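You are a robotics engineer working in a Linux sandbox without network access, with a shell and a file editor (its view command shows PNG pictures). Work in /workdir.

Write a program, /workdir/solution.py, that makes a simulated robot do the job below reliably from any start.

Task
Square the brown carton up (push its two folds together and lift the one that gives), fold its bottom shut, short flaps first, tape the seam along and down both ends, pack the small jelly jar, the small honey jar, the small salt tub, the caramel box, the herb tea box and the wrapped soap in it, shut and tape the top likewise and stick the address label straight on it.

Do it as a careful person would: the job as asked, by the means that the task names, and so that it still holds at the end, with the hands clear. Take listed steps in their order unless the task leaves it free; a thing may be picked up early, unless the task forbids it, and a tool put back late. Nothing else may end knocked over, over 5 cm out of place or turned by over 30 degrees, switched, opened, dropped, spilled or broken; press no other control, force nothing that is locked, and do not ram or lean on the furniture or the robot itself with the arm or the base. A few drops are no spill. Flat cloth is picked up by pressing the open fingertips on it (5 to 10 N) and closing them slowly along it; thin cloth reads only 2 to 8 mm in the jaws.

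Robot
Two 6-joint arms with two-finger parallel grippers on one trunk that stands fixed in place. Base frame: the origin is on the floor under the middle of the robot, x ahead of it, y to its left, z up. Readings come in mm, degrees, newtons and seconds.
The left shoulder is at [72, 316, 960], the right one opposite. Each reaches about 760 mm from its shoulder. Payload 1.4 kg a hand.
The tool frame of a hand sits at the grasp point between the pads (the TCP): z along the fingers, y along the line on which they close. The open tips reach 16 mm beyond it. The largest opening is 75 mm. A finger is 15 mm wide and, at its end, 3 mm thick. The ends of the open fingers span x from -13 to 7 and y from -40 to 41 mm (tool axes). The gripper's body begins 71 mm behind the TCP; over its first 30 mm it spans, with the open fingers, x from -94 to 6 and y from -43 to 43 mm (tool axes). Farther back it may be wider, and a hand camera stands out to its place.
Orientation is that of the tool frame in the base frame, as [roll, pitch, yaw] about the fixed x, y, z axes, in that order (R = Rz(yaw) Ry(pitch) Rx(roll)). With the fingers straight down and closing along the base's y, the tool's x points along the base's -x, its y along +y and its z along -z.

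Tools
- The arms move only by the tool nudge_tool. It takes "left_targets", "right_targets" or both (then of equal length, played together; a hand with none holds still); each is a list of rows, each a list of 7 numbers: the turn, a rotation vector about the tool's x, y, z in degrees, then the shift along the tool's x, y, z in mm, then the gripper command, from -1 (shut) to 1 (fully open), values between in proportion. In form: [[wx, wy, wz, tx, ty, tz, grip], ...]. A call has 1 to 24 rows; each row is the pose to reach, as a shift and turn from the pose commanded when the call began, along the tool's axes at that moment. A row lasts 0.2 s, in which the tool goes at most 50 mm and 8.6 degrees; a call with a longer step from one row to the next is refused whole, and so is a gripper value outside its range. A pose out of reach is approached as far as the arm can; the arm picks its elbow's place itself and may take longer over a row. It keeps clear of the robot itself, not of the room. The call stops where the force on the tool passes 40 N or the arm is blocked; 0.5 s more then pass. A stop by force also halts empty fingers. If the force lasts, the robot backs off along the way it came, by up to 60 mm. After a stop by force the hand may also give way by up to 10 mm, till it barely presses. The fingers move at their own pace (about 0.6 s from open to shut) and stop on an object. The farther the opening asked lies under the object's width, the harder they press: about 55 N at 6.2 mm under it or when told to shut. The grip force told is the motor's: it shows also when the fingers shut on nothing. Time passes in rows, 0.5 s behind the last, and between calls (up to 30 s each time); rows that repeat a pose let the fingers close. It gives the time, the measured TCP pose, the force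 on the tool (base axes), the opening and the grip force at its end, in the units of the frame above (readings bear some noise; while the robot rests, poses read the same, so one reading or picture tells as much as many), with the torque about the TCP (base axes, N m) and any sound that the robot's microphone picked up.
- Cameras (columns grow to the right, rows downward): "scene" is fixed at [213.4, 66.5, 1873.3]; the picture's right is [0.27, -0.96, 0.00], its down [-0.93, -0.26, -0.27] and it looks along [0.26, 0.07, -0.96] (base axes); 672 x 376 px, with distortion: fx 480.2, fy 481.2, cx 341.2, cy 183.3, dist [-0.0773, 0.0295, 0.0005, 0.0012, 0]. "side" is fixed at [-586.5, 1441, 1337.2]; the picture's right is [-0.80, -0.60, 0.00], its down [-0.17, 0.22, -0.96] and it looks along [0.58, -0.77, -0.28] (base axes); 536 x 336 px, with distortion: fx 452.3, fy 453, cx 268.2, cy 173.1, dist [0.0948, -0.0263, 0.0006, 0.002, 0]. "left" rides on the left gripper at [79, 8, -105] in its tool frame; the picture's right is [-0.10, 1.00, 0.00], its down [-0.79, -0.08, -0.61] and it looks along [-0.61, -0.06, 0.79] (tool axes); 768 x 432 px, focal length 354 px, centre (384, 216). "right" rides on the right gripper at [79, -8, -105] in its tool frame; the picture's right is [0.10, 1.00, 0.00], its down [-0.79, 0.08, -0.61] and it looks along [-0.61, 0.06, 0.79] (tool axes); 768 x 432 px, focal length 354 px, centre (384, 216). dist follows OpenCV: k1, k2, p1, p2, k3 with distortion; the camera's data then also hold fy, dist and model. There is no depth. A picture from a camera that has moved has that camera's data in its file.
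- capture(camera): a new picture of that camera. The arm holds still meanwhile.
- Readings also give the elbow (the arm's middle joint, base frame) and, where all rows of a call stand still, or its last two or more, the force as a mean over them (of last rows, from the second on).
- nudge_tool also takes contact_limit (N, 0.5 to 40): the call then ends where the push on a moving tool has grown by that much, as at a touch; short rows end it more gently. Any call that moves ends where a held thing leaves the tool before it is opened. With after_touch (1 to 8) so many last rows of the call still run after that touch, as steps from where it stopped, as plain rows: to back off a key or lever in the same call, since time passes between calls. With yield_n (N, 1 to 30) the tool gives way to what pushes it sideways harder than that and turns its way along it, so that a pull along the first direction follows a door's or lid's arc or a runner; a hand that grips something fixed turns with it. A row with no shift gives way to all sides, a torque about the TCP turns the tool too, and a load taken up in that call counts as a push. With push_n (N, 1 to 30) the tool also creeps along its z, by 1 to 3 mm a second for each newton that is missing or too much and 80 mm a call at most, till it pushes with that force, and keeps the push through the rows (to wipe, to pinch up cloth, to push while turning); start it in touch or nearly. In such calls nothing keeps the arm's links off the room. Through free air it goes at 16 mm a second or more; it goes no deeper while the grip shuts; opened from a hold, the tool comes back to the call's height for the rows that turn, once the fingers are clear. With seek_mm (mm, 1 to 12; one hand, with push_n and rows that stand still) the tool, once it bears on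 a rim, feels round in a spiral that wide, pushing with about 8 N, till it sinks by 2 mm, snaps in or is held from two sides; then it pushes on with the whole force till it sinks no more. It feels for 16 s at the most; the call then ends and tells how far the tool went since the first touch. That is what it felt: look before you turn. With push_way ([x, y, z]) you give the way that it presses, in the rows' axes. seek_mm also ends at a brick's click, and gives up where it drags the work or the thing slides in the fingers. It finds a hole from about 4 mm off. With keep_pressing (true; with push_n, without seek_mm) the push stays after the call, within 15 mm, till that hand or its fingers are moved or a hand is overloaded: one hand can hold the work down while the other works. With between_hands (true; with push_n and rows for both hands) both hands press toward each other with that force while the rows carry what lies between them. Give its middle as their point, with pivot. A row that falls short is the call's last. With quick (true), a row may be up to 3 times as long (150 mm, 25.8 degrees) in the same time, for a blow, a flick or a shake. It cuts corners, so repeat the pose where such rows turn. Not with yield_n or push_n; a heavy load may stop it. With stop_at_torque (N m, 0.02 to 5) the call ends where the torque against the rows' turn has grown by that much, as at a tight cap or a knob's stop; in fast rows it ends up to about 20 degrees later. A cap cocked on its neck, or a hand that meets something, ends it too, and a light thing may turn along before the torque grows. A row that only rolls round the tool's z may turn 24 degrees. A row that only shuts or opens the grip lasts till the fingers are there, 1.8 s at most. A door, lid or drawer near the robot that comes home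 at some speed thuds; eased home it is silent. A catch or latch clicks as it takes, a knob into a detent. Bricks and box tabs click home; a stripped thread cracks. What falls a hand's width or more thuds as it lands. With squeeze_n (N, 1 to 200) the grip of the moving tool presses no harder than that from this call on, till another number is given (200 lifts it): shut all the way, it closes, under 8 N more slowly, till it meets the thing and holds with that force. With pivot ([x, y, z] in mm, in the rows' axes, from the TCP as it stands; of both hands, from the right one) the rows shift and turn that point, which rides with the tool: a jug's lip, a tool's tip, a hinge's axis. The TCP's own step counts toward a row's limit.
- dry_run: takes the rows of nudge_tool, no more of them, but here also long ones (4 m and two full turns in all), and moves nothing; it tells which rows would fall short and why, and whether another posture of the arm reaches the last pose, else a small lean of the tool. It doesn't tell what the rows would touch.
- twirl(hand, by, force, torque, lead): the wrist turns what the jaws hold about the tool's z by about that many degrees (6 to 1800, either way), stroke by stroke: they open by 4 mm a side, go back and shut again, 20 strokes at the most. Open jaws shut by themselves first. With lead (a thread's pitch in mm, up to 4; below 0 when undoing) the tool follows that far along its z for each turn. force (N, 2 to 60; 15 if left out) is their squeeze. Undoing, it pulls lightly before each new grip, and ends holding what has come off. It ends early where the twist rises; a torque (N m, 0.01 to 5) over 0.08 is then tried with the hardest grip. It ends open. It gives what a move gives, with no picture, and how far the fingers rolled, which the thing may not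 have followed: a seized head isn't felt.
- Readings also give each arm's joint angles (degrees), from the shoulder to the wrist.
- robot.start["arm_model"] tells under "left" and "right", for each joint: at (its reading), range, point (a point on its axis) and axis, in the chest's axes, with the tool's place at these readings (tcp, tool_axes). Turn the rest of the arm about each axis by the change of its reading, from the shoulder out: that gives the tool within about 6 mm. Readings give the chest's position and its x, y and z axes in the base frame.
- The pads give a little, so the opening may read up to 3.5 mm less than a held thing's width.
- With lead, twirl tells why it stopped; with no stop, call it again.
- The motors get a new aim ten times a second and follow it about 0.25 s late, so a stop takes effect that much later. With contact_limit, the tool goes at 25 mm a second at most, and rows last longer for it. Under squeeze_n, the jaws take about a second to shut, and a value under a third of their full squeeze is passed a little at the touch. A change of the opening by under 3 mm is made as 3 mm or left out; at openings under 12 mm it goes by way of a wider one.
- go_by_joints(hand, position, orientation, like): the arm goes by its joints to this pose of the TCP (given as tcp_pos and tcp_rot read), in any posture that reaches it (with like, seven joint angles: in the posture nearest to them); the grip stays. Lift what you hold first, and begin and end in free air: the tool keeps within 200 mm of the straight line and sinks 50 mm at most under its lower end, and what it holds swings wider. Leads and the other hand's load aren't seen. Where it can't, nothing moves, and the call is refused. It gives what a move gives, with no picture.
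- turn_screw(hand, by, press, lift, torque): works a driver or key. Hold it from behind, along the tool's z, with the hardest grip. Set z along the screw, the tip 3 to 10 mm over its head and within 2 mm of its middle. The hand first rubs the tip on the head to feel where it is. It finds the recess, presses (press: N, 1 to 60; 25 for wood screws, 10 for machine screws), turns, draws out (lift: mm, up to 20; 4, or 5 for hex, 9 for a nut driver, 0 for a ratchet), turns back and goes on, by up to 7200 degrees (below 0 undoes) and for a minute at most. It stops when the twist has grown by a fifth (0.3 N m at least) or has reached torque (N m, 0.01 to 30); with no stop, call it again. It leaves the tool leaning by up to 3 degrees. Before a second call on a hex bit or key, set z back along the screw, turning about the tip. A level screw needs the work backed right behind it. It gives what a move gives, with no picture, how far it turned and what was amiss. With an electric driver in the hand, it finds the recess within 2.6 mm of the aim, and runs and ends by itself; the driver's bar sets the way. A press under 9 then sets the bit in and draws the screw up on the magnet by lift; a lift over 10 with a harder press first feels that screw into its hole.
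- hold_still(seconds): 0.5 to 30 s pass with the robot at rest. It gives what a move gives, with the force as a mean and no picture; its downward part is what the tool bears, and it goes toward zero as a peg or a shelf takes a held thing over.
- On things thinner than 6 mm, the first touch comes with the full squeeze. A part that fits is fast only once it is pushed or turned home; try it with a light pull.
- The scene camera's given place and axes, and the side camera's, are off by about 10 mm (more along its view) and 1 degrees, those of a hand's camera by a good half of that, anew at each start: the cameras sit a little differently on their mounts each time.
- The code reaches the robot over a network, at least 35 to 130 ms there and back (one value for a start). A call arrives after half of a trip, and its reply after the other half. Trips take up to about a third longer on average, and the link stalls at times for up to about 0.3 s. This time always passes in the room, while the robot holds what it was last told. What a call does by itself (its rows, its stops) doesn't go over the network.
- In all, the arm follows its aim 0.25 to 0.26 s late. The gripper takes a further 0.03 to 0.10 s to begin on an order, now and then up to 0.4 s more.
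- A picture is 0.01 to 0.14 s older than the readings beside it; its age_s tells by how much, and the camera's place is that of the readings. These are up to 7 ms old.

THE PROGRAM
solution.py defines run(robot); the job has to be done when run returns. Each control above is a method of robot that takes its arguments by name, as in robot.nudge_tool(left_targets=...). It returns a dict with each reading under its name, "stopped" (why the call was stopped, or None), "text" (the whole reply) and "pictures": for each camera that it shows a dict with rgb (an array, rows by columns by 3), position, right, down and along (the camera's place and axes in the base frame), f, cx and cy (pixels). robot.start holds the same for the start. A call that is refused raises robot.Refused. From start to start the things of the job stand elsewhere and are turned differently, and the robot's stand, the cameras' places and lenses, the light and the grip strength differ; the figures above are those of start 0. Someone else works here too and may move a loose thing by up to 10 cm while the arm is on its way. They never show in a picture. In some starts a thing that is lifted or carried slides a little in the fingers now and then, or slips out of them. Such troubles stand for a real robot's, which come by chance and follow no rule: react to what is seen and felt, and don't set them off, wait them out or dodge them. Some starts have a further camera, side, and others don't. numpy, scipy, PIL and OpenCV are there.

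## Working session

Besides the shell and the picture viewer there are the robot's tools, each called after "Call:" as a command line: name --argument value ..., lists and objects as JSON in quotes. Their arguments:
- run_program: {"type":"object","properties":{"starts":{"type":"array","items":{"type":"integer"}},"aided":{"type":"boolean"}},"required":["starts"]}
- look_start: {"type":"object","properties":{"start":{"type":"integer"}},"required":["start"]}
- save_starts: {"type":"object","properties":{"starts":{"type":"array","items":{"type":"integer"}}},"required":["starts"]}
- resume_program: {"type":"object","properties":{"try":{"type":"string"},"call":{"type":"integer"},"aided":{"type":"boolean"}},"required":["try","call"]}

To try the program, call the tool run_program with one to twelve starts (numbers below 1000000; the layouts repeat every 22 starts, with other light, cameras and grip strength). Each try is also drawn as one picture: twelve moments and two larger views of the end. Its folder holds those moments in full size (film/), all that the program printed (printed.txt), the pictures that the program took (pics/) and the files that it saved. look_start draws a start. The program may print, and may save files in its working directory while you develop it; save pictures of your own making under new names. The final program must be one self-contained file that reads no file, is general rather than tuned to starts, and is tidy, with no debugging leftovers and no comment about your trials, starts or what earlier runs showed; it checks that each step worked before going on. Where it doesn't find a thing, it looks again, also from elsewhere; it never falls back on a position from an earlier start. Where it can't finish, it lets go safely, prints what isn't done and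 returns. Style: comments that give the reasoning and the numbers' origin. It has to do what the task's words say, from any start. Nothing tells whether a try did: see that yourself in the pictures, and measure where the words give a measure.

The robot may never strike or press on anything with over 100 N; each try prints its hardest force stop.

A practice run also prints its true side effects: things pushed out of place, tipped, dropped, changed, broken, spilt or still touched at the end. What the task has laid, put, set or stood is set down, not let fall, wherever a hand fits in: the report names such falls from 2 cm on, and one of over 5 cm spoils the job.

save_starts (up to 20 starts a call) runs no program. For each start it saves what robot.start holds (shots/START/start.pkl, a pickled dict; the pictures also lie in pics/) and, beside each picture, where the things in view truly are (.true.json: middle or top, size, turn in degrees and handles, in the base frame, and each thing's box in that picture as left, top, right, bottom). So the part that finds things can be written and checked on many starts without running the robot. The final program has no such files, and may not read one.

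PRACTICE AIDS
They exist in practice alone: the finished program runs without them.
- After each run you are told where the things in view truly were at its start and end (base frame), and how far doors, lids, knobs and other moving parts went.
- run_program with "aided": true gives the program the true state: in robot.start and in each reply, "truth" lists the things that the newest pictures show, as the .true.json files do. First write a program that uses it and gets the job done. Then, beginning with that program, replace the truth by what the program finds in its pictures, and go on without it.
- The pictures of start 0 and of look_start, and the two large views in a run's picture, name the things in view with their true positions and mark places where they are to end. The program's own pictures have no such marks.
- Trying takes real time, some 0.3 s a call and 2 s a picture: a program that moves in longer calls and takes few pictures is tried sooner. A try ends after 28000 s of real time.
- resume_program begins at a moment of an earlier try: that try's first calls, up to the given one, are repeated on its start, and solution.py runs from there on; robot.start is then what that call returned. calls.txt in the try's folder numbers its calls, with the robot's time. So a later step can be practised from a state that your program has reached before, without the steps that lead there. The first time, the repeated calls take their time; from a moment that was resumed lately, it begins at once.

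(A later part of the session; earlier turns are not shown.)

```bash
cd /workdir; cat dev/job.py dev/fl2.py dev/fl3.py dev/fl4.py
```

```text
from ex import *
from opt import *
CAP=V(-3,-10,2)
def prep17(b):
    L,R=b.L,b.R
    b.obst['feeder']=(V(570,335,757),V(75,55,39),np.eye(3)); b.obst['gun']=(V(590,-310,749),V(154,63,29),rot(Z,45))
    b.move(L,V(433,266,900),tool(),1,joint=True,tag=''); b.snap('left'); b.move(L,V(433,266,850),tag=''); b.snap('left')
    pickplace(b,L,V(*truth(b,'small jelly jar')['centre'])+Z*10,V(330,560,762))
    b.move(R,V(485,-30,800),tool(15),1,joint=True,pt=TIP,tag=''); b.move(R,V(485,-30,732),pt=TIP,step=20,tag='')
    b.move(R,f=V(0,0,-4),pt=TIP,n=2,tag=''); b.move(R,V(455,-130,732),f=V(0,-2,-4),pt=TIP,step=15,tag=''); b.move(R,V(455,-130,800),f=0*X,pt=TIP,step=20,tag=''); st(b)
def square(b):
    L,R=b.L,b.R
    c=V(*truth(b,'brown carton inside')['top']); yl=c[1]+110; x=c[0]+45
    def fold(th): return V(x,yl-220-150*cosd(th),724+150*sind(th))
    def diag(th): return unit(V(0,220+150*cosd(th),-150*sind(th)))
    b.move(L,V(x,yl+20,780),tool(5,-35),-1,joint=True,pt=TIP,tag=''); b.move(R,V(x,yl-390,780),tool(5,0),-1,joint=True,pt=TIP,tag='')
    both(b,V(x,yl+15,725),V(x,yl-385,722),None,None,tag='')
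    both(b,V(x,yl+3,725),V(x,yl-373,722),V(0,-3,-2),V(0,3,-1),tag='')
    both(b,None,None,V(0,-12,-3),V(0,12,-1),tag=''); both(b,None,V(x,yl-373,745),None,V(0,12,0),tag='')
    for f in (16,20,24,28):
        both(b,None,None,V(0,-f,-3),V(0,f,0),tag=''); st(b)
        if truth(b,'brown carton left wall')['now']>4: print('opened at',f); break
    for th,f in ((13,16),(22,14),(32,12),(45,9),(60,7),(75,5),(90,4),(100,3)):
        d=diag(th)
        both(b,None,fold(th)+V(0,-4,-10),V(0,-f*d[1],-1),d*f,n=4,tag='',Rl=tool(5,-max(35,th-62)),Rr=tool(5+th/5,-th/10))
    st(b)
    b.play({R:R.plan([(fold(th)+V(0,-4,-10),None,None,0*X) for th in (85,70,55,40)]+[(fold(40)+V(0,-30,40),)],pt=TIP,step=15)},tag=''); st(b)
    th=truth(b,'brown carton left wall')['now']
    b.move(R,fold(th)+V(0,-30,40),tool(15,35),1,pt=CAP,tag=''); b.move(R,fold(th)+V(0,-4,4),pt=CAP,step=15,tag='')
    for th,f in ((60,5),(75,4),(90,3)):
        d=diag(th); both(b,None,fold(th)+V(0,-4,4),V(0,-f*d[1],-1),d*f,n=4,tag='',ptr=CAP)
    both(b,None,fold(105)+V(0,-4,4),V(0,-1,-1),V(0,1,-7),n=4,ptr=CAP,tag=''); st(b)
    b.move(L,V(x,yl+90,850),tool(5,-30),f=0*X,pt=TIP,tag='')
    b.play({R:R.plan([(fold(th)+V(0,-4,4),tool(22,35),None,V(0,0,-8)) for th in (120,135)],pt=CAP,step=10)}); st(b)
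    b.call('hold_still',seconds=25)
    b.play({R:R.plan([(fold(th)+V(0,-4,4),None,None,V(0,0,0)) for th in (120,105,90)]+[(fold(85)+V(0,-50,60),)],pt=CAP,step=10)},tag=''); st(b)
def tip_up(b,c,r,zc,h,dx=0):
    """c: middle of the walls; pinch r in front of it, end with the middle at height zc"""
    L,R=b.L,b.R; p=c-X*r
    for a,k in ((L,1),(R,-1)):
        b.move(a,p+V(0,k*150,100),tool(20,-48*k),-1,joint=True,pt=TIP,tag='')
    both(b,p+Y*135,p-Y*135,None,None,n=6,tag='')
    both(b,p+Y*117,p-Y*117,None,None,tag=''); both(b,None,None,V(0,-5.5,0),V(0,5.5,0)); st(b)
    for t,z in ((.33,.6),(.66,.85),(1,1)):
        q=p+(V(c[0]+dx,c[1],h)-p)*V(t,t,z)
        both(b,q+Y*117,q-Y*117,None,None,n=7,tag=''); st(b)
    q=V(c[0]+dx,c[1],zc+r)
    both(b,q+Y*117,q-Y*117,None,None,n=5); st(b)
    both(b,None,None,0*X,0*X,tag=''); both(b,q+Y*150,q-Y*150,None,None,tag=''); st(b)
def carton(b):
    for c in ('scene','left','right'):
        if c!='scene': b.snap(c)
        for k in ('brown carton left wall','brown carton right wall','brown carton'):
            if any(t['name']==k for t in b.r['truth']): truth(b,k); b.mem['t'+k]=b.n
        if all(b.mem.get('t'+k,-9)>b.n-3 for k in ('brown carton left wall','brown carton right wall','brown carton')): break
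    cl,cr,cf=[V(*b.mem[k]['centre']) for k in ('brown carton left wall','brown carton right wall','brown carton')]
    C=(cl+cr)/2; a=unit((cl-cr)*V(1,1,0)); d=unit((cf-C)*V(1,1,0))
    if a[1]<0: a=-a
    if d[0]<0: d=-d
    return C,a,d
def az(v): return np.degrees(np.arctan2(v[1],v[0]))

def short_flaps(b,tops=(0,30,60,90,110,130),g=.3):
    L,R=b.L,b.R
    C,a,d=carton(b); yaw=az(a)-90; print(C,a,d)
    def P(k,t,r=60,o=5): return C+k*110*a+Z*47+r*(Z*cosd(t)-k*a*sind(t))+o*(k*a*cosd(t)+Z*sind(t))
    def T(k): return tool(0,-30*k,-90*k,yaw)
    for h,k in((L,1),(R,-1)): b.move(h,P(k,0,60,40),T(k),g,joint=True,pt=TIP,tag='')
    for t in tops:
        both(b,P(1,t),P(-1,t),None,None,n=4,tag=None if t>80 else ''); st(b)
    b.snap('left'); b.save('short')
    both(b,P(1,90,60,20),P(-1,90,60,20),None,None,n=4,tag='');  both(b,P(1,30,80,30),P(-1,30,80,30),None,None,n=4,tag=''); st(b)
def pp(b):
    b.snap('scene'); print('    ',[(t['name'][13:14],[int(v) for v in t['centre']],t.get('now',(t.get('tilt'),t.get('yaw')))) for t in b.r['truth'] if t['name'] in('brown carton','brown carton left wall','brown carton right wall')])
def park(b,a):
    k=-SIDE[a.h]; b.move(a,V(250,k*420,1000),tool(0,0,0,0),joint=True,tag='')
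def stand(b,c,a,C,az1=35,tau=30):
    """tube lying with wall middle c, long axis a (pointing left); right hand takes the right flap"""
    R=b.R; m=np.cross(Z,a); F0=np.c_[a,m,Z]
    T=F0.T@tool(90-tau,0,0,az(a)-90); g=V(-110,113,15)
    a1=V(cosd(az1),sind(az1),0); F1=np.c_[a1,Z,np.cross(a1,Z)]
    b.move(R,c+F0@(g+V(0,30,90)),tool(45,0,0,az(a)-90),0.2,joint=True,tag='')
    b.move(R,c+F0@(g+V(0,30,12)),F0@T,joint=True,tag=''); b.move(R,c+F0@g,step=10,tag='in')
    b.play({R:R.plan([(None,None,-1)],n=5)},squeeze_n=200); R.load=(1.2,T.T@(-g))
    v=rotvec(F1@F0.T); way=[]
    for t in (0,.2,.4,.6,.8,1):
        F=rv(v*t)@F0; low=127*abs(F[2,1])+77*abs(F[2,2])+112*abs(F[2,0])
        p=c+(C-c)*t; p[2]=720+low+25; way.append((p+F@g,F@T))
    b.play({R:R.plan(way,step=25,turn=5)},tag='flip'); pp(b)
    p=V(C[0],C[1],720+127)+F1@g
    R.load=None; b.move(R,p,step=8,tag='down'); pp(b)

def let_go(b,a,back=40):
    b.play({a:a.plan([(None,None,0)],n=4)},tag=''); b.move(a,a.aim[0]+Z*back,tag='')
def box(b,cams=('scene','left','right')):
    """standing carton from the truth"""
    for c in cams:
        b.snap(c); T={t['name'][13:]:t for t in b.r['truth'] if t['name'].startswith('brown carton')}
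        if '' in T or 'inside' in T: break
    t=T.get('',T.get('inside')); yaw=t['yaw']; a=V(cosd(yaw),sind(yaw),0)
    th=[T[k]['now'] if k!='back wall' else 180-T[k]['now'] for k in('left wall','right wall','back wall') if k in T]; th=th[0] if th else 90
    if '' in T:
        F=V(*T['']['centre']); up=-1 if F[2]<800 else 1; C=F+75*(rot(Z,up*th)@a)
    else: C=V(*t['top'][:2],847 if t['top'][2]>880 else 777)
    B=Box(C,(yaw+45)%180-45); B.th=th; print('     box',C.round(),B.az,th); return B
def normal(B,k,t): e=B.side(k)[0]; return -(e*cosd(t)+Z*sind(t))
def angs(keys,t,rest):
    return [t if k in keys else r for k,r in zip(('a+','a-','n+','n-'),rest)]
def fold2(b,B,keys,top,f,rest,r=55,along=(0,0),g=-1):
    L,R=b.L,b.R; ts=(0,45,90,top); T={}
    for a,k,al in zip((L,R),keys,along):
        e=B.side(k)[0]; b.obst['half']=(B.C-e*(200-3)+Z*150,V(200,300,300),np.c_[e,np.cross(Z,e),Z])
        T[a]=best(b,a,[B.on(k,0,100,30,al)]+[B.on(k,t,r,3,al) for t in ts],[B.boxes(angs(keys,t,rest)) for t in (0,)+ts],prefer=-Z,other=None,gap=(g+1)*37.5); del b.obst['half']
    A=list(zip((L,R),keys,along))
    b.play({a:a.plan([(B.on(k,0,100,30,al),T[a],g)],pt=TIP,joint=True) for a,k,al in A},tag='')
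    b.play({a:a.plan([(B.on(k,0,r,20,al),)],pt=TIP,n=2) for a,k,al in A},tag='')
    def go(t0,t1,f,tag='',o=3):
        b.play({a:sum([[a.plan([(B.on(k,t,r,o,al),None,None,normal(B,k,t)*f*min(1,(t+10)/40))],pt=TIP,n=1)[0]] for t in np.linspace(t0,t1,int(abs(t1-t0)/10)+1)],[]) for a,k,al in A},tag=tag)
    return go
def tip_angle(a,B,k):
    e,H,_=B.side(k); v=a.p+a.R@TIP-H; return np.degrees(np.arctan2(-v@e,v[2])),np.hypot(v@e,v[2])
def fold(b,a,B,k,top,f,rest,r=60,al=0,fmax=12,T=None,log=False):
    ts=(0,45,90,top); t=rest[('a+','a-','n+','n-').index(k)]
    if T is None: T=best(b,a,[B.on(k,0,100,30,al)]+[B.on(k,t,r,3,al) for t in ts],[B.boxes(angs((k,),t,rest)) for t in (0,)+ts],prefer=-Z)
    b.play({a:a.plan([(B.on(k,t,105,30,al),T,-1)],pt=TIP,joint=True)+a.plan([(B.on(k,t,r,20,al),T,-1)],pt=TIP,n=1)*2},tag='')
    for i in range(9):
        t1=min(top,t+40)
        b.play({a:[a.plan([(B.on(k,u,r,3,al),None,None,normal(B,k,u)*f*min(1,(u+10)/40))],pt=TIP,n=1)[0] for u in np.linspace(t,t1,5)[1:]]},tag='')
        m,rr=tip_angle(a,B,k); print(f'   fold {k} aim {t1:.0f} at {m:.0f} r {rr:.0f} f {f} felt',a.felt(TIP))
        if log: st(b)
        if m>top-8: return True
        if m<t1-10: f=min(fmax,f+1.5)
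        t=max(0,m)
def unfold(b,a,B,k,t0,r=60,al=0):
    b.play({a:[a.plan([(B.on(k,u,rr,o,al),None,None,0*X)],pt=TIP,n=1)[0] for u,rr,o in((t0-15,r,3),(90,r,3),(70,r,8),(60,r,35),(60,r+10,75))]},tag='')
def hold_flap(b,a,B,k,rest,al=0):
    e,H,_=B.side(k); p=B.on(k,0,62,0,al); w=np.cross(Z,e)
    C=np.array([frame(-Z*cosd(t)+w*sind(t),y=s*e) for t in range(-50,51,10) for s in (1,-1)])
    T=best(b,a,[p+Z*45,p],[B.boxes(angs((k,),None,rest))]*2,pt=0*X,gap=40,C=C,prefer=-Z)
    b.move(a,p+Z*55,T,0.1,joint=True,tag=''); b.move(a,p,step=20,tag=''); b.play({a:a.plan([(None,None,-1)],n=3)})
from flaps import *
def lean_in(B,k,R,sides=(1,-1)):
    """angle from the vertical of the hand's inner outline"""
    e=B.side(k)[0]; M=np.array([(x,y*w,-66) for x in(-80,2) for y in sides for w in(0,26)],float)
    m=np.einsum('...ij,kj->...ki',R,M); return np.degrees(np.arctan2(-m@e,m[...,2]).max(-1))
def push_pt(B,k,t,ph,al=0,s=20):
    e,H,_=B.side(k); w=B.n if k[0]=='a' else B.a; f=np.maximum(ph,t)[...,None]
    p=B.on(k,t,76,4)+np.asarray(al)[...,None]*w-s*(Z*cosd(f)-e*sind(f)); r=np.where(f>t,.076*cosd(f-t),(76-s)/1000)
    return p,-(e*cosd(f)+Z*sind(f))*TAU[k[0]]/r
def inner(sg,gap): return V(-3,-sg*(max(gap,4)/2+1.5),16)
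def twist_way(B,kl,be,sg,u,T1=57,d=45):
    e=B.side(kl)[0]; oe,H,_=B.side('a-'); gap=40*(1-u)
    return H-oe*d+e*(55+15*min(1,1.3*u))-Z*2,astride(B,kl,'a-',8+(T1-8)*u,be,sg),gap
def plan_short(b,B,kl='n-',top=96):
    e=B.side(kl)[0]; al=12*(e@B.n); C=[(be,sg) for be in(20,30,40,50) for sg in(1,-1)]; P=[];Rs=[]; ts=(0,0,50,top)
    for be,sg in C:
        R0=astride(B,kl,'a-',0,be,sg); ph=lean_in(B,'a-',R0,(-sg,)); p,R1,g=twist_way(B,kl,be,sg,1)
        P.append([push_pt(B,'a-',t,ph,al)[0]+Z*35*(i==0)-R0@inner(sg,75) for i,t in enumerate(ts)]+[p-R1@inner(sg,0)]); Rs.append([R0]*4+[R1])
    SR=score(b,b.R,np.array(P),np.array(Rs),[75]*4+[4],[B.boxes(angs((kl,'a-'),None,(t,0,0,0))) for t in ts+(top,)])
    als=(-20,0,20); C2=np.repeat(ALL,3,0); a2=np.tile(als,len(ALL)); ph=lean_in(B,'a+',C2)
    P2=np.stack([push_pt(B,'a+',t,ph,a2)[0]+Z*35*(i==0)-C2@TIP for i,t in enumerate(ts+(top,))],1)
    m=(vik('left',P2[:,0],C2)[1]>3)&(ph>5)&(ph<65); C2,a2,ph,P2=C2[m],a2[m],ph[m],P2[m]
    SL=score(b,b.L,P2,np.repeat(C2[:,None],5,1),[0]*5,[B.boxes(angs((kl,),t,(None,u,0,0))) for t,u in zip((0,0,0,0,57),ts+(top,))])
    j,i=pair(SL,SR,.15*np.minimum(ph,45)-.1*abs(a2),-.2*np.array(C)[:,0],top=150); print('   short',kl,C[i],describe(C2[j]),a2[j],ph[j].round()); return C[i],al,C2[j],a2[j]
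def shorts(b,B,kl='n-',top=96):
    L,R=b.L,b.R; (be,sg),ar,T,al=plan_short(b,B,kl,top); R0=astride(B,kl,'a-',0,be,sg); b.mem['tw']=kl,be,sg,T,al
    A=[(L,'a+',T,al,TIP,-1,lean_in(B,'a+',T)),(R,'a-',R0,ar,inner(sg,75),1,lean_in(B,'a-',R0,(-sg,)))]
    b.play({a:a.plan([(push_pt(B,k,0,ph,l)[0]+Z*35+B.side(k)[0]*12,T,g,0*X)],pt=pt,joint=True) for a,k,T,l,pt,g,ph in A},tag='')
    b.play({a:a.plan([(push_pt(B,k,0,ph,l)[0]+B.side(k)[0]*12,)],pt=pt,n=2) for a,k,T,l,pt,g,ph in A},tag='')
    for ts in((0,10,20,30),(40,50,60),(72,84,top)):
        b.play({a:a.plan([(push_pt(B,k,t,ph,l)[0],None,None,push_pt(B,k,t,ph,l)[1]*min(1,.5+t/20)) for t in ts],pt=pt,n=1) for a,k,T,l,pt,g,ph in A},tag='')
        print('  ',*[(where(a,B,k,pt),a.felt(pt)) for a,k,T,l,pt,g,ph in A]); st(b)
    b.save('short')
def twist(b,B):
    R=b.R; kl,be,sg,T,al=b.mem['tw']
    for U in((0,0,0),(.17,.33,.5),(.67,.83,1)):
        pl=[]
        for u in U:
            p,R1,gap=twist_way(B,kl,be,sg,u); pl+=R.plan([(p,R1,G(gap),-Z*5)],pt=inner(sg,gap),n=1)
        if U[0]==0: pl=[(q,G(75-35*(i+1)/3),f,w) for i,(q,g,f,w) in enumerate(R.plan([(p,R1,G(40),-Z*5)],pt=inner(sg,40),n=3))]
        b.play({R:pl},tag='twist'); st(b)
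    b.save('twisted')
if __name__=='__main__':
    b=fake()
    for C,A in((V(428,0,847),33),(V(430,0,847),15),(V(490,0,847),30),(V(490,-60,847),15),(V(490,0,777),30)):
        print(C,A); B=Box(C,A)
        for kl in('n-','n+'): plan_short(b,B,kl)
from fl2 import *
def be_of(t,be): return 15+(be-15)*np.clip((t-20)/50,0,1)
def near_way(B,kl,be,sg,t,al):
    R0=astride(B,kl,'a-',0,be_of(t,be),sg); p,f=push_pt(B,'a-',t,lean_in(B,'a-',R0,(-sg,)),al,22); return p,R0,f
def plan_short(b,B,kl='n-',top=94):
    e=B.side(kl)[0]; al=14*(e@B.n); C=[(be,sg) for be in(30,40,50) for sg in(1,-1)]; P=[];Rs=[]; ts=(0,0,50,top)
    for be,sg in C:
        W=[near_way(B,kl,be,sg,t,al) for t in ts]; p,R1,g=twist_way(B,kl,be,sg,1)
        P.append([w[0]+Z*35*(i==0)-w[1]@inner(sg,75) for i,w in enumerate(W)]+[p-R1@inner(sg,0)]); Rs.append([w[1] for w in W]+[R1])
    SR=score(b,b.R,np.array(P),np.array(Rs),[75]*4+[4],[B.boxes(angs((kl,'a-'),None,(top,0,0,0))) for t in ts+(top,)])
    als=(-30,-15,0); C2=np.repeat(ALL,3,0); a2=np.tile(als,len(ALL)); ph=lean_in(B,'a+',C2)
    P2=np.stack([push_pt(B,'a+',t,ph,a2)[0]+Z*35*(i==0)-C2@TIP for i,t in enumerate(ts)]+[B.on('a+',88,32,2)+a2[:,None]*B.n-C2@TIP],1)
    m=(vik('left',P2[:,0],C2)[1]>3)&(ph>25)&(ph<65); C2,a2,ph,P2=C2[m],a2[m],ph[m],P2[m]
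    SL=score(b,b.L,P2,np.repeat(C2[:,None],5,1),[0]*5,[B.boxes(angs((kl,),t,(None,u,0,0))) for t,u in zip((0,0,0,0,57),ts+(top,))])
    SL=SL[:3]+((SL[3][0][:,[4]*5],SL[3][1]),)
    j,i=pair(SL,SR,.15*np.minimum(ph,45)-.1*abs(a2),-.2*np.array(C)[:,0],top=150); print('   short',kl,C[i],describe(C2[j]),a2[j],ph[j].round()); return C[i],al,C2[j],a2[j]
def far_flap(b,B,kl='n-',top=94):
    L,R=b.L,b.R; (be,sg),ar,T,al=plan_short(b,B,kl,top); b.mem['tw']=kl,be,sg,T,al; b.mem['ar']=ar; ph=lean_in(B,'a+',T); hz=V(1,1,0)
    P=lambda t:push_pt(B,'a+',t,ph,al)
    b.move(L,P(0)[0]+Z*35+B.a*8,T,-1,0*X,pt=TIP,joint=True,tag='')
    for ts in((0,10,20,30),(40,50,60),(72,84,top)):
        b.play({L:L.plan([(P(t)[0],None,None,P(t)[1]*min(1,.3+t/15)) for t in ts],pt=TIP,n=1),R:R.plan([(None,None,None,-P(t)[1]*hz*.6) for t in ts],n=1)},tag='')
        print('  ',where(L,B,'a+',TIP),L.felt(TIP)); st(b)
    b.play({L:L.plan([(P(60)[0]+Z*5,None,None,0*X),(hook(B,ph,al)[0]+Z*25,)],pt=TIP,n=2),R:R.plan([(None,None,0,0*X)],n=3)},tag='')
    b.save('far')
def hook(B,ph,al,F=3.0):
    e,H,_=B.side('a+'); return H+3*e+Z*2+al*B.n-20*(Z*cosd(ph)-e*sind(ph)),-(e+Z*np.tan(np.radians(ph)))*F
def near_flap(b,B,top=94):
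    L,R=b.L,b.R; kl,be,sg,T,al=b.mem['tw']; ar=b.mem['ar']; pt=inner(sg,75); W=lambda t:near_way(B,kl,be,sg,t,ar); ph=lean_in(B,'a+',T)
    b.move(R,R.aim[0]+V(10,0,40),tool(15)@tool().T@R.aim[1],tag='')
    b.move(R,W(0)[0]+Z*35-B.a*18,W(0)[1],1,pt=pt,joint=True,tag='')
    p,f=hook(B,ph,al)
    b.play({R:R.plan([(W(0)[0]-B.a*12,)],pt=pt,n=2),L:L.plan([(p,None,None,f*.2)],pt=TIP,n=2)},tag='')
    H=B.side('a-')[1]+ar*B.n
    def go(steps):
        b.play({R:R.plan([(H+B.a*d+Z*h,astride(B,kl,'a-',0,t,sg),None,B.a*fh-Z*fv) for d,h,t,fh,fv,k in steps],pt=pt,n=1),
                L:L.plan([(None,None,None,f*k) for d,h,t,fh,fv,k in steps],pt=TIP,n=1)},tag='')
        print('  ',where(R,B,'a-',pt),R.felt(pt),where(L,B,'a+',TIP),L.felt(TIP)); st(b)
    go([(0,56,15,2,0,.6),(12,55,15,3.5,0,1),(24,53,15,3.5,.5,1),(34,50,15,3.5,1,1),(42,46,15,3.3,1.5,1)])
    go([(48,36,19,3,2.5,.9),(52,24,24,2.5,3.3,.7),(54,12,30,1.7,4,.5),(52,2,35,.8,4.5,.3),(48,-3,be,0,4.5,.2)])
    b.play({L:L.plan([(p+Z*30,None,None,0*X),(B.on('a+',55,58,10,al),),(B.on('a+',92,55,2,al),None,None,-Z*3)],pt=TIP,n=2)},tag='')
    print('  ',where(L,B,'a+',TIP),L.felt(TIP)); st(b)
    b.save('short')
if __name__=='__main__':
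    b=fake()
    for C,A in((V(428,0,847),33),(V(430,0,847),15),(V(490,0,847),30),(V(490,-60,847),15),(V(490,0,777),30)):
        print(C,A); B=Box(C,A)
        for kl in('n-',): plan_short(b,B,kl)
from fl3 import *
def push_cands(h,B,k,ts,als,lo=20,hi=65):
    C=np.repeat(ALL,len(als),0); al=np.tile(als,len(ALL)); ph=lean_in(B,k,C); m=(ph>lo)&(ph<hi)&(C[:,:,2]@B.side(k)[0]>-.1); C,al,ph=C[m],al[m],ph[m]
    P=np.stack([push_pt(B,k,t,ph,al)[0]+Z*35*(i==0)-C@TIP for i,t in enumerate(ts)],1)
    m=vik(h,P[:,0],C)[1]>3
    return C[m],al[m],ph[m],P[m]
def choose(b,a,B,k,ts,als,rest,oc,tag='',lo=20):
    C,al,ph,P=push_cands(a.h,B,k,ts,als,lo); n=len(ts)
    cl,mg,who,_=score(b,a,P,np.repeat(C[:,None],n,1),[0]*n,[B.boxes(angs((k,),None,rest))]*n,oc,cap=30)
    i=(cl+np.minimum(mg,12)-100*(mg<3)+.15*np.minimum(ph,45)-.05*abs(al)).argmax()
    print(f'  {tag} {a.h[0]} {k} {describe(C[i])} al {al[i]} ph {ph[i]:.0f} clear {cl[i]:.0f} {who[i]} marg {mg[i]:.0f}'); return C[i],al[i],ph[i]
def carried(B,a,p0,R0):
    D=a.R@R0.T; y=np.degrees(np.arctan2(D[1,0]-D[0,1],D[0,0]+D[1,1])); C=a.p+rot(Z,y)@(B.C-p0); C[2]=B.C[2]; return Box(C,B.az+y)
def pl_at(a,steps,pt):
    """rows that stand still and push with force f at world point p"""
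    q=a.motor(*a.aim)[0]; return [(q,a.grip,(f,a.aim[1].T@(p-a.aim[0])),a.aim) for p,f in steps]
def lift(b,*A,h=90):
    pl={}
    for a in A:
        p,R=a.aim; u=unit((p-BASE[a.h])*V(1,1,0))
        for t in range(0,50,5):
            R1=rot(np.cross(u,Z),t)@R
            if a.motor(p+Z*h,R1)[1]>4: break
        pl[a]=a.plan([(p+Z*h,R1,None,0*X)],step=30)
    b.play(pl,tag='')
def long_flaps(b,B,top=93):
    L,R=b.L,b.R; kl,be,sg,T,al=b.mem['tw']; hz=V(1,1,0)
    p,R1,_=twist_way(B,kl,be,sg,1); R2=astride(B,kl,'a-',33,be,sg)
    lift(b,L); b.move(R,p,R2,pt=inner(sg,0),tag=''); st(b); B0=B=box(b); ref=R.pose()
    T,al,ph=choose(b,L,B,'n+',(0,0,50,top),(20,40,60,80),(90,90,0,33),other(b,L),lo=35)
    def go(steps):
        e,H,_=B.side('n+'); W=[(H+al*B.a-e*d+Z*h,-e*fh-Z*fv) for d,h,fh,fv in steps]
        b.play({L:L.plan([(p,None,None,f) for p,f in W],pt=TIP,n=1),R:pl_at(R,[(p*hz+Z*H[2],-f*hz*.85) for p,f in W],None)},tag='')
        B1=carried(B0,R,*ref); print('  ',where(L,B1,'n+',TIP),L.felt(TIP),B1.C,round(B1.az)); st(b); return B1
    b.move(L,push_pt(B,'n+',0,ph,al)[0]+Z*35+B.n*8,T,-1,0*X,pt=TIP,joint=True,tag='')
    B=go([(-18,60,0,0),(-10,59,3,1.5),(2,58,5.5,3),(14,56,6,3.5),(26,52,6,4)])
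    B=go([(36,46,6,4.5),(44,38,5.5,5.5),(50,28,4.5,6.5)])
    B=go([(55,16,3,7.5),(57,5,1.5,9),(57,0,0,14)])
    b.play({R:R.plan([(None,None,G(25),0*X)],n=3)},tag=''); st(b); b.save('left')
    b.move(R,R.aim[0]-R.aim[1][:,2]*90,tag=''); st(b)
    T,al,ph=choose(b,R,B,'n-',(28,28,60,top),(-70,-50,-30),(90,90,92,28),other(b,R)); P=lambda t:push_pt(B,'n-',t,ph,al)
    b.move(R,P(28)[0]+Z*35-B.n*8,T,-1,0*X,pt=TIP,joint=True,tag='')
    for ts in((28,40,50,60),(72,84,top)):
        b.play({R:R.plan([(P(t)[0],None,None,P(t)[1]*min(1,(t-20)/30)) for t in ts],pt=TIP,n=1)},tag='')
        print('  ',where(R,B,'n-',TIP),R.felt(TIP)); st(b)
    b.save('long')
    lift(b,L,R); st(b); b.save('longup')
```

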